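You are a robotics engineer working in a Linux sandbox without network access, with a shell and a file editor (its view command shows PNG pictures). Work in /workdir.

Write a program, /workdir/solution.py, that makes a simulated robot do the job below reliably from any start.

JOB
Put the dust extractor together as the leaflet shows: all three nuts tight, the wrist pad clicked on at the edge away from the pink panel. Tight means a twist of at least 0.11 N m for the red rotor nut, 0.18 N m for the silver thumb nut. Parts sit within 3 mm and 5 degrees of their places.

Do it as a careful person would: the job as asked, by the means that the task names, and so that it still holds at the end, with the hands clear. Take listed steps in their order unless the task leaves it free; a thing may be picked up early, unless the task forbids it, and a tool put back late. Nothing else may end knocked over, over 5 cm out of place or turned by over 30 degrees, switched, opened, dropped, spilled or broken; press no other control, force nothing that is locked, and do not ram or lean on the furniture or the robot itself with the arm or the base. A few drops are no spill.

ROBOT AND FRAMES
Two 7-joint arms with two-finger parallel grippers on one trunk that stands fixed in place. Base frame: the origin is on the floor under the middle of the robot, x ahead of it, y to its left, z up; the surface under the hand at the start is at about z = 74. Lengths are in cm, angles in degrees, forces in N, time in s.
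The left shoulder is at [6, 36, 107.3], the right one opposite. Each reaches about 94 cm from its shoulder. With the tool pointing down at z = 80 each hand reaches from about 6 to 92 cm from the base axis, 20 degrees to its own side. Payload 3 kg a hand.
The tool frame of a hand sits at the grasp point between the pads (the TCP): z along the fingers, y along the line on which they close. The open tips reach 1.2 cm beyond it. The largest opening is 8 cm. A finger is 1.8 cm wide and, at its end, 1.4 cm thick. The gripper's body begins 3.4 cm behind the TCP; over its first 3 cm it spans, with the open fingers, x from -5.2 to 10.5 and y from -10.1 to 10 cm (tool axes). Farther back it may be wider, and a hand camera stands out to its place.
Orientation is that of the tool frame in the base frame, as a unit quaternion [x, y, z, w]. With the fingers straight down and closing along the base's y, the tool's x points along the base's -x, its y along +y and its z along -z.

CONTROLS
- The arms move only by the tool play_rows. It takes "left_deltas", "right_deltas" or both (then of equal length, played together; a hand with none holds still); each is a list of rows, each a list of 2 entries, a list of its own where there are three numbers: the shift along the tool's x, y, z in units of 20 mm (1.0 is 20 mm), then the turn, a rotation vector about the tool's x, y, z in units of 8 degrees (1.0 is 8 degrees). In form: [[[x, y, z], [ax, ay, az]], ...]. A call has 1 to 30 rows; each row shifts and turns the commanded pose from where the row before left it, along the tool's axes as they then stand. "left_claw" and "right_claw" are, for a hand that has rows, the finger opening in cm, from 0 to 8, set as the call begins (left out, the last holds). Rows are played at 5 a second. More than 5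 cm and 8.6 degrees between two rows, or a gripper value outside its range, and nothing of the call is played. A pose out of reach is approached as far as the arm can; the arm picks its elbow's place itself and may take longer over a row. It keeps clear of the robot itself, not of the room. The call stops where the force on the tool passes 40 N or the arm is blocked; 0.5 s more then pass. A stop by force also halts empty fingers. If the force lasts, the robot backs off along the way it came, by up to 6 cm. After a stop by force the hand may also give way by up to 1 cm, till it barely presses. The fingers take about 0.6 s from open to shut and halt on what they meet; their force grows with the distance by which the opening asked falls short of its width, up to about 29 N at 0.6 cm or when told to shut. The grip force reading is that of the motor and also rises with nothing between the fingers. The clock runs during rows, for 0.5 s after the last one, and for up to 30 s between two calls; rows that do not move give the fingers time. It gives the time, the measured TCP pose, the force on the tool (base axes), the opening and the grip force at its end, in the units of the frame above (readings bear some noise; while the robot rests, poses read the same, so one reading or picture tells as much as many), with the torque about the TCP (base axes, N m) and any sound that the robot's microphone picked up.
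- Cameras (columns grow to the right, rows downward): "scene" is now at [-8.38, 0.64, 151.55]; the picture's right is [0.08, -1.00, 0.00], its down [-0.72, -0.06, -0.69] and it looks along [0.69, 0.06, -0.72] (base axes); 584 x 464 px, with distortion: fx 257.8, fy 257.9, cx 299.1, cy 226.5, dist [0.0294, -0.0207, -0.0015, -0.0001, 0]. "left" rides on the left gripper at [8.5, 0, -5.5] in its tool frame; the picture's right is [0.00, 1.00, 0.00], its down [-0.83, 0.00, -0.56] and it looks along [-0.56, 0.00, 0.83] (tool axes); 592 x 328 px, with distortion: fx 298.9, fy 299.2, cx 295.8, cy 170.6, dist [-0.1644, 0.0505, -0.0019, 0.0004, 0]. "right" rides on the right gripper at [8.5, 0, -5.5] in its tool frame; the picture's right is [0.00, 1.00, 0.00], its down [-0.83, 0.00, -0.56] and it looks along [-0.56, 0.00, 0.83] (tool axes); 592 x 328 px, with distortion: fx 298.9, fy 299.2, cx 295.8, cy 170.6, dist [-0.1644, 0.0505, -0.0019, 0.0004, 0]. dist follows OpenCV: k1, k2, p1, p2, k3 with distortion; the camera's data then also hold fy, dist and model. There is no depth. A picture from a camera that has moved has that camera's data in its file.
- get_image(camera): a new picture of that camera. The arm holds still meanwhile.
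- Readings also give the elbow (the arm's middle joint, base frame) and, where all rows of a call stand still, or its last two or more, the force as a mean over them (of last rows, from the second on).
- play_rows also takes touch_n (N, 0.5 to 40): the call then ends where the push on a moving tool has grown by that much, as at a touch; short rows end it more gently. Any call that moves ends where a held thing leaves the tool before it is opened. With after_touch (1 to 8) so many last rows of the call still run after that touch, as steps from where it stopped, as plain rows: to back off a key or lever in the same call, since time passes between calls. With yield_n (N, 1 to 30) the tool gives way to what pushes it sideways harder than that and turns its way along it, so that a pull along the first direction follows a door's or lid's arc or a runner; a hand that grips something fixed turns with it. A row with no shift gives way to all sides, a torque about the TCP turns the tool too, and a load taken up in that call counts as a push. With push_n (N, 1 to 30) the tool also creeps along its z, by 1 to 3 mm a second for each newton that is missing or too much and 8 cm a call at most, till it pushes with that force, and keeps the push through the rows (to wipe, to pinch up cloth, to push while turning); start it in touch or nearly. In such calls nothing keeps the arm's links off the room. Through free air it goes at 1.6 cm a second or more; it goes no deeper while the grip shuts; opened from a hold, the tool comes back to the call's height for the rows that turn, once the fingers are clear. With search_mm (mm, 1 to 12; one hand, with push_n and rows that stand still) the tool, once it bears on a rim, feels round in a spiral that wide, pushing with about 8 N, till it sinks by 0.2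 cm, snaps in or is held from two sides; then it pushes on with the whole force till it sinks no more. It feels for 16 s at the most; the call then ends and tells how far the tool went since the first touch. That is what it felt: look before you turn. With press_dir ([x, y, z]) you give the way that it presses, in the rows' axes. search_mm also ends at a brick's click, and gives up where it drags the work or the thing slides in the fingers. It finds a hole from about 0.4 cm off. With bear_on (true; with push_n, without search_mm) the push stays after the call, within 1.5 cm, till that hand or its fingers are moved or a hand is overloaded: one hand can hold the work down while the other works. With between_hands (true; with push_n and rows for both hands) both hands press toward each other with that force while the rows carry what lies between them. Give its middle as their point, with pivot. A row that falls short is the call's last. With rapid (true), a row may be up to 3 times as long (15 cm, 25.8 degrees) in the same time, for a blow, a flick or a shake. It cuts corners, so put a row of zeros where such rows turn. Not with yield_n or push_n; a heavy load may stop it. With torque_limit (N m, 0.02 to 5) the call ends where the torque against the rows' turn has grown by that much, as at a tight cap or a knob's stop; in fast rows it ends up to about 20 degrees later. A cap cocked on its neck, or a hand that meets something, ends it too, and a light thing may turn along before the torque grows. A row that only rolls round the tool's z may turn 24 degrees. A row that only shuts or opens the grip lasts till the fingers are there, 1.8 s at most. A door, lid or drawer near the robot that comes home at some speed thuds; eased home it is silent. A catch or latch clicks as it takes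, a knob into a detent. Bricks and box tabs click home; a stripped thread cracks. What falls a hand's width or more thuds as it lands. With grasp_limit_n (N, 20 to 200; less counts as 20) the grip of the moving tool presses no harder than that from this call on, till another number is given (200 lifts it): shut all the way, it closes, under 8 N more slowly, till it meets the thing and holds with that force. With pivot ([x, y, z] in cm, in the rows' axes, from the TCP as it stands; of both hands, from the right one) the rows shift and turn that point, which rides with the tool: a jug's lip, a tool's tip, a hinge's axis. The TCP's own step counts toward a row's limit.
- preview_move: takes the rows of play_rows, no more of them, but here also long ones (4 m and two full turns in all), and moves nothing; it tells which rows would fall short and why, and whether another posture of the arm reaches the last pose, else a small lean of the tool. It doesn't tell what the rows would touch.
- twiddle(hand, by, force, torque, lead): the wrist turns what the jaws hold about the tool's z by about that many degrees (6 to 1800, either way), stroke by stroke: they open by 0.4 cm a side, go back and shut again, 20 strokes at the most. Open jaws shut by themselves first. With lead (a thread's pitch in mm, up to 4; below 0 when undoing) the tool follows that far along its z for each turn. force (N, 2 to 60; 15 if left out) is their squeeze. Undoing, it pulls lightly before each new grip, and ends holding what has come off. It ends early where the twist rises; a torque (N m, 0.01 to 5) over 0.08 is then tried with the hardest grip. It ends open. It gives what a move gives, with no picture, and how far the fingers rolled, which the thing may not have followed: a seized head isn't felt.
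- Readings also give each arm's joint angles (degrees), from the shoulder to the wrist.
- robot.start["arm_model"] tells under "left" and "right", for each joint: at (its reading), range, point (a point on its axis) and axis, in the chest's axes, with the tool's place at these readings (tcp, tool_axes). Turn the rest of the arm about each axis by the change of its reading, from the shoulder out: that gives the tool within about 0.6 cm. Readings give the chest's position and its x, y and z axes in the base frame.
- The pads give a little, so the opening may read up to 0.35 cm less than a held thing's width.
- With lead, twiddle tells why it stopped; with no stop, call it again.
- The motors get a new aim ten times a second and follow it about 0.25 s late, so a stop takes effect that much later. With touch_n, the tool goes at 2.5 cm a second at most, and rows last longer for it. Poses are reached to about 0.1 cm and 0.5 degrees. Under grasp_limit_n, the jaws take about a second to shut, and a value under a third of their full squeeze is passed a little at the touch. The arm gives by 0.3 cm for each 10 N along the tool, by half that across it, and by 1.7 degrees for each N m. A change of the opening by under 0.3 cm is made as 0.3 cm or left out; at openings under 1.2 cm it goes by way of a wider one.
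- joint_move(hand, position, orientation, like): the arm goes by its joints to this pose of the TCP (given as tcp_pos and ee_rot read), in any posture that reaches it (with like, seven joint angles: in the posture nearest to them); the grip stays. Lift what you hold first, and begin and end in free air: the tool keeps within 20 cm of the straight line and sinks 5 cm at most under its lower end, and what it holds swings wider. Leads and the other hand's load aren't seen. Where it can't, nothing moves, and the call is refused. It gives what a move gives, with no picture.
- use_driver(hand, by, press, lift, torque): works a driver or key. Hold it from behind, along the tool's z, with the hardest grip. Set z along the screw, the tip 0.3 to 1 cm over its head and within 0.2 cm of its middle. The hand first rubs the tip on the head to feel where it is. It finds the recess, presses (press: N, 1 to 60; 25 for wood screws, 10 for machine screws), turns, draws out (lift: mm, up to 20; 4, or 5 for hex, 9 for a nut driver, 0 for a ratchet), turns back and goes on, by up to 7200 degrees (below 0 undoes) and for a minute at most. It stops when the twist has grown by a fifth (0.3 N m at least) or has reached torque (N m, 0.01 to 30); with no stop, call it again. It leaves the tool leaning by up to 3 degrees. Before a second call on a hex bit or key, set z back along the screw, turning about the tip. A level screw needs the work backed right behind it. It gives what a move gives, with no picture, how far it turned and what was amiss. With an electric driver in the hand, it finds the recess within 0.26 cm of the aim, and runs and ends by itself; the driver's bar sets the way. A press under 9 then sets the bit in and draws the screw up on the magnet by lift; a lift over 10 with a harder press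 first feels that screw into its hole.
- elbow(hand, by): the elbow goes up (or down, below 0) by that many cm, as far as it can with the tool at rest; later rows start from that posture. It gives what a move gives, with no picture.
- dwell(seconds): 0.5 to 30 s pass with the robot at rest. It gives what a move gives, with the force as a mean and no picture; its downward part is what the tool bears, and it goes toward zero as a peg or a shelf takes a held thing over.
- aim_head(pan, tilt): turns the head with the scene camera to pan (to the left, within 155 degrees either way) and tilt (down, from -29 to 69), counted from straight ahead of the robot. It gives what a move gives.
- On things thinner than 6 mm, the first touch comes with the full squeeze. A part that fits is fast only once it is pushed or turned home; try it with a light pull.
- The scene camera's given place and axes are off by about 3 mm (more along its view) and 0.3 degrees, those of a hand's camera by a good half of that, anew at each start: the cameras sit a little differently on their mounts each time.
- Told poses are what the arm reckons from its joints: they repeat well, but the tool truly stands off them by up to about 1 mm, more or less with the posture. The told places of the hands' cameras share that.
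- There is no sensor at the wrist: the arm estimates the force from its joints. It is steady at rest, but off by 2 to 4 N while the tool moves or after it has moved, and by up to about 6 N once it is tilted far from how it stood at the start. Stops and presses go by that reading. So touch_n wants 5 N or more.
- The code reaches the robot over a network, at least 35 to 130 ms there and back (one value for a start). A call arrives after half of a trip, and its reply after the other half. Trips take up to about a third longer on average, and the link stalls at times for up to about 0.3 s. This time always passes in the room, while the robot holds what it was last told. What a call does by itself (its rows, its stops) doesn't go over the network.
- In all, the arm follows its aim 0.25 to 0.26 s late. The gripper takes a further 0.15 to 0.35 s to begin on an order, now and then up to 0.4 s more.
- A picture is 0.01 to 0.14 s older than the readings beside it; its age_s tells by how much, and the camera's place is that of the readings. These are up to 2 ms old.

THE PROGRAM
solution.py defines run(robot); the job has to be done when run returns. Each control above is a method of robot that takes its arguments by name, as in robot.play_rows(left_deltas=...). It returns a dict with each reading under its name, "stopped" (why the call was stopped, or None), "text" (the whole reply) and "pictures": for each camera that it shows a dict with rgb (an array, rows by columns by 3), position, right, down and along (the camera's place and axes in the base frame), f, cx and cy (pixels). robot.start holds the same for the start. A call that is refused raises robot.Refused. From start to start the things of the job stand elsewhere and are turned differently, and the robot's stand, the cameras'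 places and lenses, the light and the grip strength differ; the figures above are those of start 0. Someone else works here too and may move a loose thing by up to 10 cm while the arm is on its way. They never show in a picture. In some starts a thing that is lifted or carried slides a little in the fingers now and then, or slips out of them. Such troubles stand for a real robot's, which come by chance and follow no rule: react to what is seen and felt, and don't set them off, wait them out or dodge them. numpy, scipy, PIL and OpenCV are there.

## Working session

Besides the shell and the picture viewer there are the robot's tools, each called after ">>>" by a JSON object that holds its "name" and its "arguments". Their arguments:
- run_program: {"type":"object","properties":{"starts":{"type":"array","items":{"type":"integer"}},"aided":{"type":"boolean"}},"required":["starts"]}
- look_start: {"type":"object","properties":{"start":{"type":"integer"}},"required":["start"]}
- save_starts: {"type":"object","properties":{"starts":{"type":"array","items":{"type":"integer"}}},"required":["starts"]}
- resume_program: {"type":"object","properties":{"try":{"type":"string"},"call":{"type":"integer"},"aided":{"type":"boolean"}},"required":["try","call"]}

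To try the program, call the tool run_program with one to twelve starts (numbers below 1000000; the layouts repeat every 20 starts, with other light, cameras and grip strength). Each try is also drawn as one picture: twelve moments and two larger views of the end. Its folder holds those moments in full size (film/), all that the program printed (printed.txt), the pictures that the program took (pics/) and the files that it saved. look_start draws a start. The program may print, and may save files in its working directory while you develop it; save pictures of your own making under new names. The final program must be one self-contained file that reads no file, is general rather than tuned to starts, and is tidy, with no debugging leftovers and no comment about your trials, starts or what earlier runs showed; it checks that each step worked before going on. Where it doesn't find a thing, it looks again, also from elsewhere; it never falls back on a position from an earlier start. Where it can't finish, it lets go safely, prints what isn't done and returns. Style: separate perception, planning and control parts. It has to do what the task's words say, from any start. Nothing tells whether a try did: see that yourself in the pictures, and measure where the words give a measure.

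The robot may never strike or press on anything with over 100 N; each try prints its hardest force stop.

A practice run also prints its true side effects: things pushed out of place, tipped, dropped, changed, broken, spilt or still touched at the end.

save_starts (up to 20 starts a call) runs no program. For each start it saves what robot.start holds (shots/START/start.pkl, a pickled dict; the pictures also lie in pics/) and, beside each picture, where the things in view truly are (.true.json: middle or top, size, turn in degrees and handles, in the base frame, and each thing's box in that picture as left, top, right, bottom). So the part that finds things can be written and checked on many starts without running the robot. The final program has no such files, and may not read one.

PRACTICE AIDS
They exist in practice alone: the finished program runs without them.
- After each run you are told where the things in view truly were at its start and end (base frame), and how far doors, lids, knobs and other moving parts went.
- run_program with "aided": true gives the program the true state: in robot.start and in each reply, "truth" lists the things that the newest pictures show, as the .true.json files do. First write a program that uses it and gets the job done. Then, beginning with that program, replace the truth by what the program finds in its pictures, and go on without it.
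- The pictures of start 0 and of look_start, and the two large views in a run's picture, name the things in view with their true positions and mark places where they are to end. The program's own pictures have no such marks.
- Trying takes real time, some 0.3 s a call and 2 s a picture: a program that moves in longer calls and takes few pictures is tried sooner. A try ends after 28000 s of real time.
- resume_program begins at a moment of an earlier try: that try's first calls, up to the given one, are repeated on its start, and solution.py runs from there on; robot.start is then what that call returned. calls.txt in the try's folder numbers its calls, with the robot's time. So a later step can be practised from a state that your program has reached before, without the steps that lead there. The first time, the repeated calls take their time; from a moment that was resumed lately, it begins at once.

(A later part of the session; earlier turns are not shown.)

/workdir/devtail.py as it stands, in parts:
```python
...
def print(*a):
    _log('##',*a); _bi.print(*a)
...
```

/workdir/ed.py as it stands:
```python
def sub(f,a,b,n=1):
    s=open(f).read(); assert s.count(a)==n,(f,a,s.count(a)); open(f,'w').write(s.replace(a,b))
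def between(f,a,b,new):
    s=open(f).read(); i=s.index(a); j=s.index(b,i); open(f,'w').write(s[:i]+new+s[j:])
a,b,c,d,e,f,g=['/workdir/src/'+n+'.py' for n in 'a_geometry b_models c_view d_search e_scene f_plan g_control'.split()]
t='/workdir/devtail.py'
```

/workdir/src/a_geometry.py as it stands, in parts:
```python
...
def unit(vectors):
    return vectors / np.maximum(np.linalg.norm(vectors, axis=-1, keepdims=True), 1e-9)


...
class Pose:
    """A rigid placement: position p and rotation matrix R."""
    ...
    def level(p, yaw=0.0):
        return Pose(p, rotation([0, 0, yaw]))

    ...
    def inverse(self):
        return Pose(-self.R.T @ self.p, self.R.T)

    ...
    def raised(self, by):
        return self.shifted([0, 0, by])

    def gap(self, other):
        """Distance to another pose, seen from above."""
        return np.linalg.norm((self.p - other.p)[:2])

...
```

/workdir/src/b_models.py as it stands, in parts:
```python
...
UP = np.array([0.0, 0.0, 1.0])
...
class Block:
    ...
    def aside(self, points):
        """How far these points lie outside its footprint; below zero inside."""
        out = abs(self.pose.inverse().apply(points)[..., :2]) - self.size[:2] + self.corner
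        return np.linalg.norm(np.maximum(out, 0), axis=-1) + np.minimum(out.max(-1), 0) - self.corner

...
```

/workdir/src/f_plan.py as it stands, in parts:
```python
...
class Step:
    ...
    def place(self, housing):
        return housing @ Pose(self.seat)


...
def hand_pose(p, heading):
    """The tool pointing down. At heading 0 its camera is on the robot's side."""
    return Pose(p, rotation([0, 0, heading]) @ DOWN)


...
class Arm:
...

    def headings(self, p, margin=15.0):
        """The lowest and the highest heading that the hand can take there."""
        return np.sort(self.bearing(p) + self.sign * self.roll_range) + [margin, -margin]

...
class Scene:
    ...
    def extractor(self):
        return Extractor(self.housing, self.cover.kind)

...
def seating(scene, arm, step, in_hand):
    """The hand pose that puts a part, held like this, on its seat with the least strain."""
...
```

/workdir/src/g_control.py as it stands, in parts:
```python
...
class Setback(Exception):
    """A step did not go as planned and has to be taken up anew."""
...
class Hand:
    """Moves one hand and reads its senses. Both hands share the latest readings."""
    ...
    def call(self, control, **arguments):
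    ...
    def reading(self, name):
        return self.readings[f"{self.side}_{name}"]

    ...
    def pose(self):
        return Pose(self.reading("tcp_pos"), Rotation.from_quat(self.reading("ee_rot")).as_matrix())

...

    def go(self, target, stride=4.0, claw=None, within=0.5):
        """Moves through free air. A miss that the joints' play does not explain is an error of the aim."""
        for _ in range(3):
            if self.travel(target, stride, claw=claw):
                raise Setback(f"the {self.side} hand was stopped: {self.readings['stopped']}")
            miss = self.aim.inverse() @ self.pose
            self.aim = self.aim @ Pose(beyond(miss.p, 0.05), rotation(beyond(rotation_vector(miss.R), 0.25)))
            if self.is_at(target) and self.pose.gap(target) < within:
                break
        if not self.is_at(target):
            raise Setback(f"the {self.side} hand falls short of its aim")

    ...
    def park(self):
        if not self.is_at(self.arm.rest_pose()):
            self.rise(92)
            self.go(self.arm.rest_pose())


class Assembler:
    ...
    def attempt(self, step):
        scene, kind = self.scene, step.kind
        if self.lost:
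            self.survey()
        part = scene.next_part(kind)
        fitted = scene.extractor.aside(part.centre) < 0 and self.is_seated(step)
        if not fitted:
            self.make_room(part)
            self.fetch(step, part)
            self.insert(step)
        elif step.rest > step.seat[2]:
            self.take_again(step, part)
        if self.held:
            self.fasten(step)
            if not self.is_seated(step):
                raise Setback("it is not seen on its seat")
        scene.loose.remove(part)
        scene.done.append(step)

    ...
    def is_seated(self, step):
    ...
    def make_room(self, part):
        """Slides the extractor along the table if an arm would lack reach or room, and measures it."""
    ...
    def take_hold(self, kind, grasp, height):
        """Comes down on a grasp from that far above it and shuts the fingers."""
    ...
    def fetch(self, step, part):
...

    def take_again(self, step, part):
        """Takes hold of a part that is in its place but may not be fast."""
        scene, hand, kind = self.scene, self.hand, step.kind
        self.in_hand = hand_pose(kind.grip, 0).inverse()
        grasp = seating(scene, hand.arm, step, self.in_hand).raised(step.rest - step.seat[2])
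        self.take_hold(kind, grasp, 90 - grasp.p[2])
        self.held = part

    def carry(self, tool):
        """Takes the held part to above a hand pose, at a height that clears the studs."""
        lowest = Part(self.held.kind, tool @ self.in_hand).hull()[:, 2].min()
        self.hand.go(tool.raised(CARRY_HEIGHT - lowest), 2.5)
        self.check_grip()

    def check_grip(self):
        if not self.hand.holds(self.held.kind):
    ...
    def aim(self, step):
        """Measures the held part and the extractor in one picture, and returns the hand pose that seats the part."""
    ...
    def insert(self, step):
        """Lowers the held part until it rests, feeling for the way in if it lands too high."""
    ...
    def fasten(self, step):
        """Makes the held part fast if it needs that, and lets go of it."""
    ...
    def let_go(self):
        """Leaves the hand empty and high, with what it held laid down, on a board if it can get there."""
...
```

```bash
cd /workdir && grep -v "^ *[0-9.]* *c[0-9]" runs/022_start11/log.txt | cut -c1-190 | tail -60
```

```text
 174.2 ## cartridge: it slipped out of the fingers
 174.2 > let_go call 105
 177.0 > make_room cartridge call 107
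 177.0    slide_plan None 
 180.7    shot 29 locate cartridge
 183.5    shot 30 locate cartridge
 186.4    shot 31 locate cartridge
 186.4    find cartridge 0.75(62.05 -23.89 74.70 y153.2 t6.4) 0.53(69.88 -17.65 74.30 y74.3 t4.6) 2.0s
 186.4   located (69.88 -17.66 74.30 y74.3 t4.8) T[69.9 -17.3 74.0 y-106 t19]
 186.4    slide_plan [-13.   2.   0.] 
 186.4 ## cartridge: the hand needs more room for it
 186.4 > let_go call 114
 190.0 > make_room cartridge call 115
 190.0    slide_plan [-13.   2.   0.] 
 192.4    shot 32 look_down
 192.4    track_level frame (71.78 -4.13 78.60 y-90.5 t0.1) 0.70 n305 moved 0.08 T[71.8 -4.1 78.6 y-90 t0] 
 205.7         off aim [ 0.31 -0.09  0.05]
 207.4         off aim [ 0.32 -0.11  0.01]
 210.9    shot 33 look_down
 210.9    track_level frame (59.07 -2.26 78.59 y-90.8 t0.0) 0.75 n301 moved 0.05 T[59.1 -2.2 78.6 y-91 t0] 
 213.6    shot 34 locate cartridge
 216.9    shot 35 locate cartridge
 216.9    find cartridge 0.73(62.08 -24.22 74.44 y154.8 t7.0) 0.56(70.10 -17.62 74.13 y73.9 t4.0) 
 216.9   located (70.08 -17.62 74.13 y73.9 t4.1) T[69.9 -17.3 74.0 y-106 t19]
 222.2    shot 36 approach cartridge
 222.2   approach (70.10 -17.62 74.13 y74.0 t4.3) T[69.9 -17.3 74.0 y-106 t19] heading 164
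 228.3 ## cartridge: the fingers came down on something
 228.3 > let_go call 137
 232.0 > make_room cartridge call 139
 232.0    slide_plan None 
 237.8    shot 37 locate cartridge
 241.1    shot 38 locate cartridge
 241.1    find cartridge 0.94(61.92 -23.73 74.74 y152.2 t0.2) 0.88(69.97 -17.00 73.98 y64.2 t0.2) 
 241.1   located (69.97 -17.00 74.00 y64.2 t0.0) T[70.0 -17.0 74.0 y-116 t0]
 246.2    shot 39 approach cartridge
 246.2   approach (69.97 -17.00 74.00 y64.2 t0.0) T[70.0 -17.0 74.0 y-116 t0] heading 154
 264.2 DROP cartridge dist 0.3
 264.2 ## cartridge: it slipped out of the fingers
 264.2 > let_go call 156
 268.4    shot 40 look_down
 268.4    track_level frame (59.14 -2.26 78.60 y-90.6 t0.0) 0.72 n317 moved 0.07 T[59.2 -2.2 78.6 y-90 t0] 
 268.4    judge cartridge sup 0.54 col 1.00 [-0.13  0.08 -0.17] tilt 0.5
 268.4   seated True T[58.6 -5.5 78.9 y90 t12] T[59.2 -2.3 74.0 y-91 t0]
 268.4 > complete cartridge call 160
 268.4 > make_room cartridge call 160
 268.4    slide_plan None 
 271.2    shot 41 locate cartridge
 274.4    shot 42 locate cartridge
 274.4    find cartridge 0.89(61.96 -23.75 74.76 y152.3 t0.1) 
 274.4   located (61.95 -23.75 74.79 y152.3 t0.0) T[62.0 -23.7 74.8 y-28 t0]
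 278.0    shot 43 approach cartridge
 278.0   approach (61.94 -23.75 74.79 y152.2 t0.0) T[62.0 -23.7 74.8 y-28 t0] heading 62
 294.0 DROP cartridge dist 0.0
 294.0 ## cartridge: it slipped out of the fingers
 294.0 > let_go call 177
 298.7    shot 44 look_down
 298.7    track_level frame (59.11 -2.28 78.59 y-90.6 t0.1) 0.76 n287 moved 0.04 T[59.2 -2.2 78.6 y-90 t0] 
 298.7    judge cartridge sup 0.59 col 1.00 [ 0.06  0.03 -0.1 ] tilt 1.0
 298.7   seated True T[59.2 1.0 78.9 y-91 t0] T[59.2 -2.3 74.0 y-91 t0]
 302.0 ## The extractor is assembled.
```

```bash
cd /workdir && grep -v "^ *[0-9.]* *c[0-9]" runs/022_start12/log.txt | grep -v "shot\|slide_plan\|off aim" | cut -c1-190 | tail -70 | head -60
```

```text
 138.2    track_level grille (65.74 -1.67 81.40 y7.4 t0.0) 0.66 n191 moved 0.06 T[65.7 -1.7 81.4 y7 t0] 
 138.2    judge grille sup 0.65 col 1.00 [ 0.   -0.01 -0.  ] tilt 0.2
 138.2   seated True T[65.7 -1.7 81.4 y7 t0] T[65.6 -1.7 74.0 y8 t0]
 138.2 > complete silver nut call 78
 138.2 > make_room silver nut call 78
 140.6    track_level grille (65.73 -1.67 81.40 y7.4 t0.0) 0.65 n193 moved 0.01 T[65.7 -1.7 81.4 y7 t0] 
 153.9    track_level grille (63.01 -1.71 81.38 y6.1 t0.0) 0.65 n193 moved 0.06 T[62.9 -1.8 81.4 y6 t0] 
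 162.0    find silver nut 0.80(58.70 33.73 74.74 y0.0 t1.0) 0.77(53.08 32.43 74.74 y-0.0 t1.2) 0.42(48.45 21.64 74.97 y-1.6 t45.8) 1.3s
 162.0   located (53.04 32.43 74.80 y0.0 t0.0) T[53.1 32.5 74.8 y-90 t0]
 167.1   approach (53.03 32.43 74.79 y0.1 t0.0) T[53.1 32.5 74.8 y-90 t0] heading -0
 182.7 DROP silver nut dist 7.5
 182.7 ## silver nut: it slipped out of the fingers
 182.7 > let_go call 106
 187.1    track_level grille (62.83 -1.84 81.43 y6.2 t0.1) 0.67 n159 moved 0.22 T[62.9 -1.8 81.4 y6 t0] 
 187.1    judge silver nut sup 0.12 col 1.00 [-0.06  0.11  0.23] tilt 0.1
 187.1   seated False T[65.9 7.9 74.0 y-120 t0] T[63.0 -1.8 74.0 y6 t0]
 187.1 > make_room silver nut call 110
 196.8    find silver nut 0.76(65.95 7.76 73.97 y0.0 t4.4) 0.66(76.32 1.28 80.76 y-4.1 t42.4) 0.56(78.83 17.39 78.04 y-5.7 t46.8) 22.3s
 196.8   located (65.86 7.80 74.00 y0.2 t0.0) T[65.9 7.9 74.0 y-120 t0]
 196.8 ## silver nut: the hand needs more room for it
 196.8 > let_go call 117
 221.4 > make_room silver nut call 118
 228.7    track_level grille (62.99 -1.75 81.37 y6.1 t0.0) 0.63 n192 moved 0.05 T[62.9 -1.8 81.4 y6 t0] 
 243.3    track_level grille (61.11 -6.36 81.39 y6.2 t0.0) 0.70 n193 moved 0.10 T[61.1 -6.4 81.4 y6 t0] 
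 252.1    find silver nut 0.74(65.88 7.85 73.91 y0.0 t2.7) 0.41(58.96 1.75 73.88 y-2.7 t50.1) 0.41(64.63 -1.49 74.41 y6.9 t43.7) 1.5s
 252.1   located (65.85 7.80 74.00 y0.0 t0.0) T[65.9 7.9 74.0 y-120 t0]
 256.6   approach (65.88 7.82 73.99 y0.1 t0.0) T[65.9 7.9 74.0 y-120 t0] heading -90
 271.5 DROP silver nut dist 10.8
 271.5 ## silver nut: it slipped out of the fingers
 271.5 > let_go call 147
 273.9 > make_room silver nut call 149
 284.5    find silver nut 0.72(65.89 7.40 73.93 y-0.0 t1.9) 0.60(74.58 0.97 82.24 y3.4 t42.3) 0.57(75.34 4.09 81.45 y-3.5 t41.8) 22.0s
 284.5   located (65.84 7.40 74.00 y0.0 t0.0) T[65.9 7.5 74.0 y-63 t0]
 284.5 ## silver nut: the hand needs more room for it
 284.5 > let_go call 156
 309.0 > make_room silver nut call 157
 315.9    track_level grille (61.13 -6.34 81.38 y6.1 t0.0) 0.67 n192 moved 0.03 T[61.1 -6.4 81.4 y6 t0] 
 330.0    track_level grille (55.50 -6.45 81.41 y3.9 t0.0) 0.69 n191 moved 0.04 T[55.4 -6.5 81.4 y4 t0] 
 338.7    find silver nut 0.73(65.84 7.42 73.95 y0.0 t2.1) 0.67(55.00 -3.21 73.38 y7.9 t44.8) 0.62(57.97 -3.02 73.37 y7.9 t44.8) 1.4s
 338.7   located (65.84 7.40 74.00 y0.0 t0.0) T[65.9 7.5 74.0 y-63 t0]
 343.6   approach (65.87 7.41 73.99 y0.2 t0.0) T[65.9 7.5 74.0 y-63 t0] heading -105
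 358.7 DROP silver nut dist 3.4
 358.7 ## silver nut: it slipped out of the fingers
 358.7 > let_go call 186
 363.1    track_level grille (55.33 -6.54 81.42 y4.1 t0.0) 0.71 n161 moved 0.20 T[55.4 -6.5 81.4 y4 t0] 
 363.1    judge silver nut sup 0.13 col 1.00 [-0.1   0.15 -0.15] tilt 0.1
 363.1   seated False T[82.6 1.5 74.0 y-172 t141] T[55.5 -6.5 74.0 y4 t0]
 363.1 > make_room silver nut call 190
 367.1 ## silver nut: the left hand was stopped: stopped in row 12 (left hand): the arm was blocked (forearm on something outside); the commanded pose is now the measured one
 367.1 > let_go call 191
 371.4    track_level grille (55.33 -6.53 81.44 y4.1 t0.0) 0.70 n161 moved 0.19 T[55.4 -6.5 81.4 y4 t0] 
 371.4    judge silver nut sup 0.15 col 1.00 [0.13 0.12 0.05] tilt 0.1
 371.4   seated False T[82.6 1.5 74.0 y-172 t141] T[55.5 -6.5 74.0 y4 t0]
 371.4 > make_room silver nut call 194
 375.6 ## silver nut: the left hand was stopped: stopped in row 12 (left hand): the arm was blocked (forearm on something outside); the commanded pose is now the measured one
 375.6 > let_go call 195
 379.8    track_level grille (55.36 -6.57 81.45 y4.1 t0.0) 0.70 n161 moved 0.19 T[55.4 -6.5 81.4 y4 t0] 
 379.8    judge silver nut sup 0.15 col 1.00 [-0.09  0.16 -0.15] tilt 0.1
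 379.8   seated False T[82.6 1.5 74.0 y-172 t141] T[55.5 -6.5 74.0 y4 t0]
 379.8 > make_room silver nut call 198
```

```bash
cd /workdir && grep -n "c1[0-9][0-9] l" runs/022_start12/log.txt | sed -E 's/ F \[.*j7/ j7/' | cut -c1-140 | awk 'NR%3==0' | head -40; for d in runs/020_start* runs/022_start*; do echo $d $(grep -E "c[0-9]+ l " $d/log.txt | sed -E 's/.* ey ([-0-9.]+).*/\1/' | sort -n | sed -n '1p;$p') R $(grep -E "c[0-9]+ r " $d/log.txt | sed -E 's/.* ey ([-0-9.]+).*/\1/' | sort -n | sed -n '1p;$p'); done
```

```text
160: 174.9       c102 l 5  p [53.02, 32.42, 77.75] h-0.2 j7 17.6 ey 38.29 
163: 181.5       c105 l 4 {'claw': 4.0} p [67.07, 5.66, 86.31] h-29.9 j7 9.0 ey 30.2 ['heard: thud']
169: 185.4       c108 l 4  p [67.04, 5.72, 92.04] h-29.9 j7 7.5 ey 30.68 
178: 191.2       c112 l 10 {'claw': 7.0} p [65.05, 3.79, 94.59] h41.5 j7 76.1 ey 28.1 
189: 221.4       c118 l 1 {'claw': 8.0} p [67.33, 8.39, 94.67] h-94.1 j7 -55.5 ey 34.01 
211: 252.1       c134 l 12 {'claw': 7.0} p [64.92, 10.36, 89.86] h-68.5 j7 -23.8 ey 37.59 
219: 258.0       c139 l 2 {'claw': 4.0} p [65.88, 7.78, 80.96] h-90.0 j7 -39.3 ey 36.5 
222: 262.9       c142 l 1 {'claw': 0} p [65.91, 7.82, 75.46] h-90.0 j7 -38.2 ey 35.61 
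225: 268.4       c145 l 8  p [65.99, 7.42, 86.3] h-33.8 j7 10.8 ey 34.42 
231: 272.5       c148 l 1 {'claw': 1.5} p [66.44, 5.04, 86.26] h-33.4 j7 12.4 ey 33.0 
236: 278.9       c151 l 10 {'claw': 7.0} p [64.42, 3.19, 94.62] h40.6 j7 80.3 ey 30.11 
247: 309.0       c157 l 1 {'claw': 8.0} p [66.82, 7.78, 94.63] h-95.1 j7 -49.8 ey 36.9 
269: 338.7       c173 l 12 {'claw': 7.0} p [64.9, 10.0, 89.82] h-68.7 j7 -17.3 ey 41.0 
277: 344.9       c178 l 2 {'claw': 4.0} p [65.87, 7.38, 80.9] h-105.0 j7 -48.0 ey 39.8 
280: 349.9       c181 l 1 {'claw': 0} p [65.87, 7.39, 75.44] h-105.0 j7 -47.3 ey 38.92 
283: 355.6       c184 l 10  p [64.27, -0.14, 86.27] h-36.6 j7 20.2 ey 33.69 
289: 359.9       c187 l 1 {'claw': 1.5} p [63.72, -2.61, 86.25] h-36.2 j7 21.8 ey 32.09 
298: 367.1       c191 l 13  p [49.92, 28.46, 98.64] h-7.2 j7 25.1 ey 47.91 ['the left forearm leant on something, up to 188 N', 'stopped in 
309: 375.6       c195 l 13  p [49.51, 29.79, 98.82] h-5.7 j7 23.7 ey 47.6 ['the left forearm leant on something, up to 52 N', 'stopped in ro
320: 383.1       c199 l 13  p [49.51, 30.74, 98.97] h-5.0 j7 24.7 ey 48.7 ['the left forearm leant on something, up to 55 N', 'stopped in ro
runs/020_start12 22.51 38.5 R -42.4 -23.4
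runs/020_start3 22.33 39.18 R -58.9 -23.21
runs/020_start5 19.39 38.51 R -37.52 -20.3
runs/020_start7 18.69 39.01 R -39.52 -25.61
runs/022_start0 22.39 37.61 R -37.69 -19.4
runs/022_start1 22.31 45.0 R -42.2 -23.9
runs/022_start10 22.5 36.6 R -37.11 -23.99
runs/022_start11 21.4 36.1 R -38.93 -23.39
runs/022_start12 13.31 48.7 R -38.5 -23.69
runs/022_start13 25.79 37.81 R -48.38 -16.4
runs/022_start14 21.21 36.2 R -37.7 -24.8
runs/022_start15 23.3 39.68 R -37.3 -23.61
runs/022_start2 20.5 37.0 R -42.1 -24.49
runs/022_start4 19.9 36.38 R -39.79 -26.21
runs/022_start6 18.6 36.91 R -40.2 -24.9
runs/022_start9 26.39 40.39 R -38.3 -20.09
```

View /workdir/start0/pics/000_scene.png

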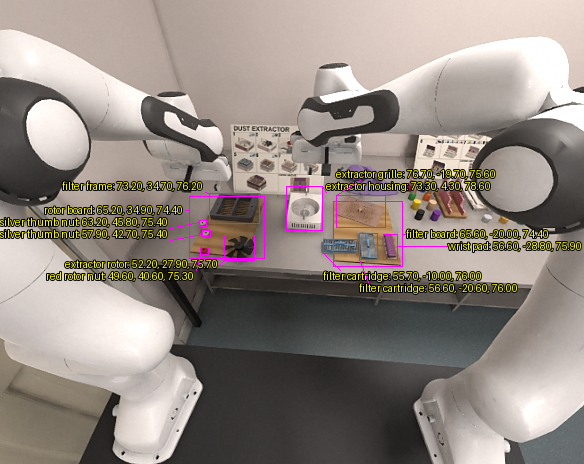

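```bash
cd /workdir && cat > x3.py <<'E'
def run(robot):
    R=dict(robot.start); h=Hand(robot,'left',R); _ST['R']=R
    def show(t): 
        e=np.array(h.reading('elbow')); n=unit(np.cross(UP,h.pose.p-h.arm.shoulder))
        print(t,R['clock'],h.reading('tcp_pos'),e,'off %.1f'%(n@(e-h.arm.shoulder)),h.reading('joint angles'))
    show('start')
    for by in (1,1,10,10):
        try:
            r=h.call('elbow',hand='left',by=by); print(r['text'].split('\n')[-3:],r['stopped']); show(by)
        except Setback as s: print(s)
    h.aim=h.pose
    h.park(); show('parked')
    r=h.call('elbow',hand='left',by=10); show(10)
    print(r['text'])
E
./mk x3.py; sed -n 186,194p runs/022_start12/calls.txt | cut -c1-120
```

```text
186 358.7 s play_rows
187 359.9 s play_rows
188 361.4 s play_rows
189 363.1 s play_rows
190 363.3 s get_image
191 367.1 s play_rows
192 368.3 s play_rows
193 371.4 s play_rows
194 371.6 s get_image
```

>>> {"name": "resume_program", "arguments": {"try": "runs/022_start12", "call": 190}}

```text
start 12: the program ran to its end; ended at 372 s after 6 calls; force stops 0; side effects: none; picture: runs/023_start12/film.png
truly, at the start (base frame, cm): extractor housing middle [65.6, -1.7, 78.6], turned 8.0 degrees; extractor rotor middle [47.9, 23.2, 75.7], turned 11.0 degrees; filter frame middle [68.6, 25.0, 76.2], turned -90.0 degrees; filter cartridge middle [50.8, -19.9, 76.0], turned 133.0 degrees; filter cartridge middle [51.5, -29.7, 76.0], turned -93.0 degrees; extractor grille middle [68.6, -26.4, 75.6], turned 102.0 degrees; red rotor nut middle [47.6, 32.5, 75.3], turned -90.0 degrees; silver thumb nut middle [53.1, 32.5, 75.4], turned -90.0 degrees; silver thumb nut middle [58.7, 33.8, 75.4], turned -93.0 degrees; wrist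 pad middle [51.0, -37.9, 75.9], turned -3.0 degrees; rotor board middle [60.6, 25.0, 74.4], turned -90.0 degrees; filter board middle [60.5, -29.6, 74.4], turned -93.0 degrees; dust extractor leaflet middle [92.8, 9.2, 87.3], turned -89.0 degrees
truly, at the end (base frame, cm): extractor housing middle [55.5, -6.5, 78.6], turned 4.0 degrees; extractor rotor middle [47.9, 23.2, 75.7], turned 11.0 degrees; filter frame middle [55.6, -6.5, 80.0], turned -176.0 degrees; filter cartridge middle [50.8, -20.3, 76.0], turned 131.0 degrees; filter cartridge middle [51.5, -29.7, 76.0], turned -93.0 degrees; extractor grille middle [55.4, -6.5, 82.2], turned 4.0 degrees; red rotor nut middle [47.6, 32.5, 75.3], turned -90.0 degrees; silver thumb nut middle [82.6, 1.5, 75.3], turned -172.0 degrees; silver thumb nut middle [58.7, 33.8, 75.4], turned -93.0 degrees; wrist pad middle [51.0, -37.9, 75.9], turned -3.0 degrees; filter board middle [60.5, -29.6, 74.4], turned -93.0 degrees; rotor board middle [60.6, 25.0, 74.4], turned -90.0 degrees; black powder jar middle [69.6, -54.0, 76.1], turned -90.0 degrees; door lever middle [18.9, 62.2, 102.1], turned to -0.0 degrees (shut 0.0, open 40.0); purple powder jar middle [69.6, -60.5, 76.1], turned -90.0 degrees; yellow powder jar middle [76.1, -54.0, 76.1], turned -90.0 degrees
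truly, parts that move: door lever turns from 0 (shut) to 40 (open) degrees: -0 at the start, -0 to -0 on the way, -0 at the end
start 363.3 [59.29, -6.2, 92.03] [ 32.89  31.49 125.2 ] off 13.2 [-4.7, 47.3, 54.5, 93.4, -42.5, 62.2, 24.0]
['chest position: [0.02, 0.0, 107.32]', 'chest axes: [[1.0, 0.0, 0.0], [0.0, 1.0, -0.0001], [0.0, 0.0001, 1.0]]', 'head pan, tilt: [-1.4, 47.4]'] None
1 364.3 [59.3, -6.21, 92.05] [ 32.59  31.1  125.58] off 12.7 [-3.6, 46.2, 52.8, 93.5, -40.9, 61.5, 23.2]
['chest position: [0.02, 0.0, 107.32]', 'chest axes: [[1.0, 0.0, 0.0], [0.0, 1.0, 0.0], [0.0, 0.0, 1.0]]', 'head pan, tilt: [-1.4, 47.4]'] None
1 365.3 [59.29, -6.21, 92.04] [ 32.01  30.37 126.22] off 11.7 [-1.5, 44.3, 49.6, 93.8, -37.9, 60.1, 21.7]
['chest position: [0.02, -0.01, 107.32]', 'chest axes: [[1.0, 0.0, 0.0], [0.0, 1.0, 0.0001], [0.0, -0.0001, 1.0]]', 'head pan, tilt: [-1.4, 47.4]'] None
10 366.7 [59.3, -6.21, 92.05] [ 28.39  25.99 128.79] off 6.1 [15.1, 35.3, 27.6, 95.2, -19.3, 54.2, 11.7]
['chest position: [0.02, -0.01, 107.32]', 'chest axes: [[1.0, 0.0, 0.0], [0.0, 1.0, 0.0], [0.0, 0.0, 1.0]]', 'head pan, tilt: [-1.4, 47.4]'] None
10 367.8 [59.3, -6.21, 92.04] [ 27.1   24.41 129.31] off 4.0 [22.7, 33.5, 18.4, 95.5, -12.6, 53.0, 7.8]
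parked 371.1 [48.11, 36.07, 99.97] [  5.09  35.7  139.91] off -0.3 [-2.2, -16.2, 2.0, 147.8, 1.2, 48.4, -1.3]
10 372.0 [48.12, 36.06, 99.96] [  5.09  35.7  139.91] off -0.3 [-2.2, -16.2, 2.1, 147.8, 1.1, 48.5, -1.3]
clock: 372.0
left_tcp_pos: [48.12, 36.06, 99.96]
left_ee_rot: [0.003, 1.0, -0.002, 0.0]
left_wrist_force: [1.0, -0.9, 0.4]
left_moment: [0.08, 0.16, -0.07]
left_gripper_width: 6.02
left_grip_force: 0.1
left_joint angles: [-2.2, -16.2, 2.1, 147.8, 1.1, 48.5, -1.3]
left_elbow: [5.09, 35.7, 139.91]
left hand out of reach, approached as far as the arm can: row 1
right_tcp_pos: [48.11, -36.01, 100.04]
right_ee_rot: [0.0, 1.0, -0.003, 0.002]
right_wrist_force: [-0.4, 0.1, -0.9]
right_moment: [0.17, -0.06, 0.04]
right_gripper_width: 5.98
right_grip_force: 0.0
right_joint angles: [-9.0, -16.6, 9.1, 147.8, 3.1, 48.4, -2.3]
right_elbow: [5.01, -34.5, 139.9]
chest position: [0.02, 0.0, 107.32]
chest axes: [[1.0, 0.0, 0.0], [0.0, 1.0, 0.0], [0.0, 0.0, 1.0]]
head pan, tilt: [-1.4, 47.4]
```

```bash
cd /workdir && cat > /tmp/p.py <<'E'
from ed import *
sub(f,'''    def headings(self, p, margin=15.0):''','''    def swing(self, elbow, p):
        """How far the elbow stands aside of the upright plane through the shoulder and the hand."""
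        return abs(unit(np.cross(UP, p - self.shoulder)) @ (elbow - self.shoulder))

    def headings(self, p, margin=15.0):''')
sub(g,'''        """Moves through free air. A miss that the joints' play does not explain is an error of the aim."""
''','''        """Moves through free air. A miss that the joints' play does not explain is an error of the aim."""
        if self.aim.gap(target) > 5:
            self.raise_elbow()
''')
sub(g,'''    def go(self, target, stride=4.0''','''    def raise_elbow(self):
        """Keeps the elbow over the arm, where it is clear of the room."""
        for _ in range(3):
            if self.arm.swing(self.reading("elbow"), self.aim.p) > 5.5:
                self.call("elbow", hand=self.side, by=10)

    def go(self, target, stride=4.0''')
between(g,'        fitted = scene.extractor.aside(part.centre) < 0 and self.is_seated(step)','        scene.loose.remove(part)','''        if not (scene.extractor.aside(part.centre) < 0 and self.is_seated(step) and self.take_again(step, part)):
            self.make_room(part)
            self.fetch(step, part)
            self.insert(step)
        self.fasten(step)
        if not self.is_seated(step):
            raise Setback("it is not seen on its seat")
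''')
between(g,'    def take_again(self','    def carry(self','''    def take_again(self, step, part):
        """Takes hold of a part that seems to be in its place, and says whether it was there."""
        scene, hand, kind = self.scene, self.hand, step.kind
        self.in_hand = hand_pose(kind.grip, (kind.headings or [0])[0]).inverse()
        grasps = [seating(scene, hand.arm, step, Pose.level((0, 0, 0), turn) @ self.in_hand) for turn in (0, 180)]
        grasp = min(grasps, key=hand.arm.strain).raised(step.rest - step.seat[2])
        try:
            self.take_hold(kind, grasp, 90 - grasp.p[2])
        except Setback:
            self.let_go()
            return False
        self.held, self.in_hand = part, grasp.inverse() @ step.place(scene.housing).raised(step.rest - step.seat[2])
        return True

''')
E
python3 /tmp/p.py && ./mk
```

```text
(no output)
```

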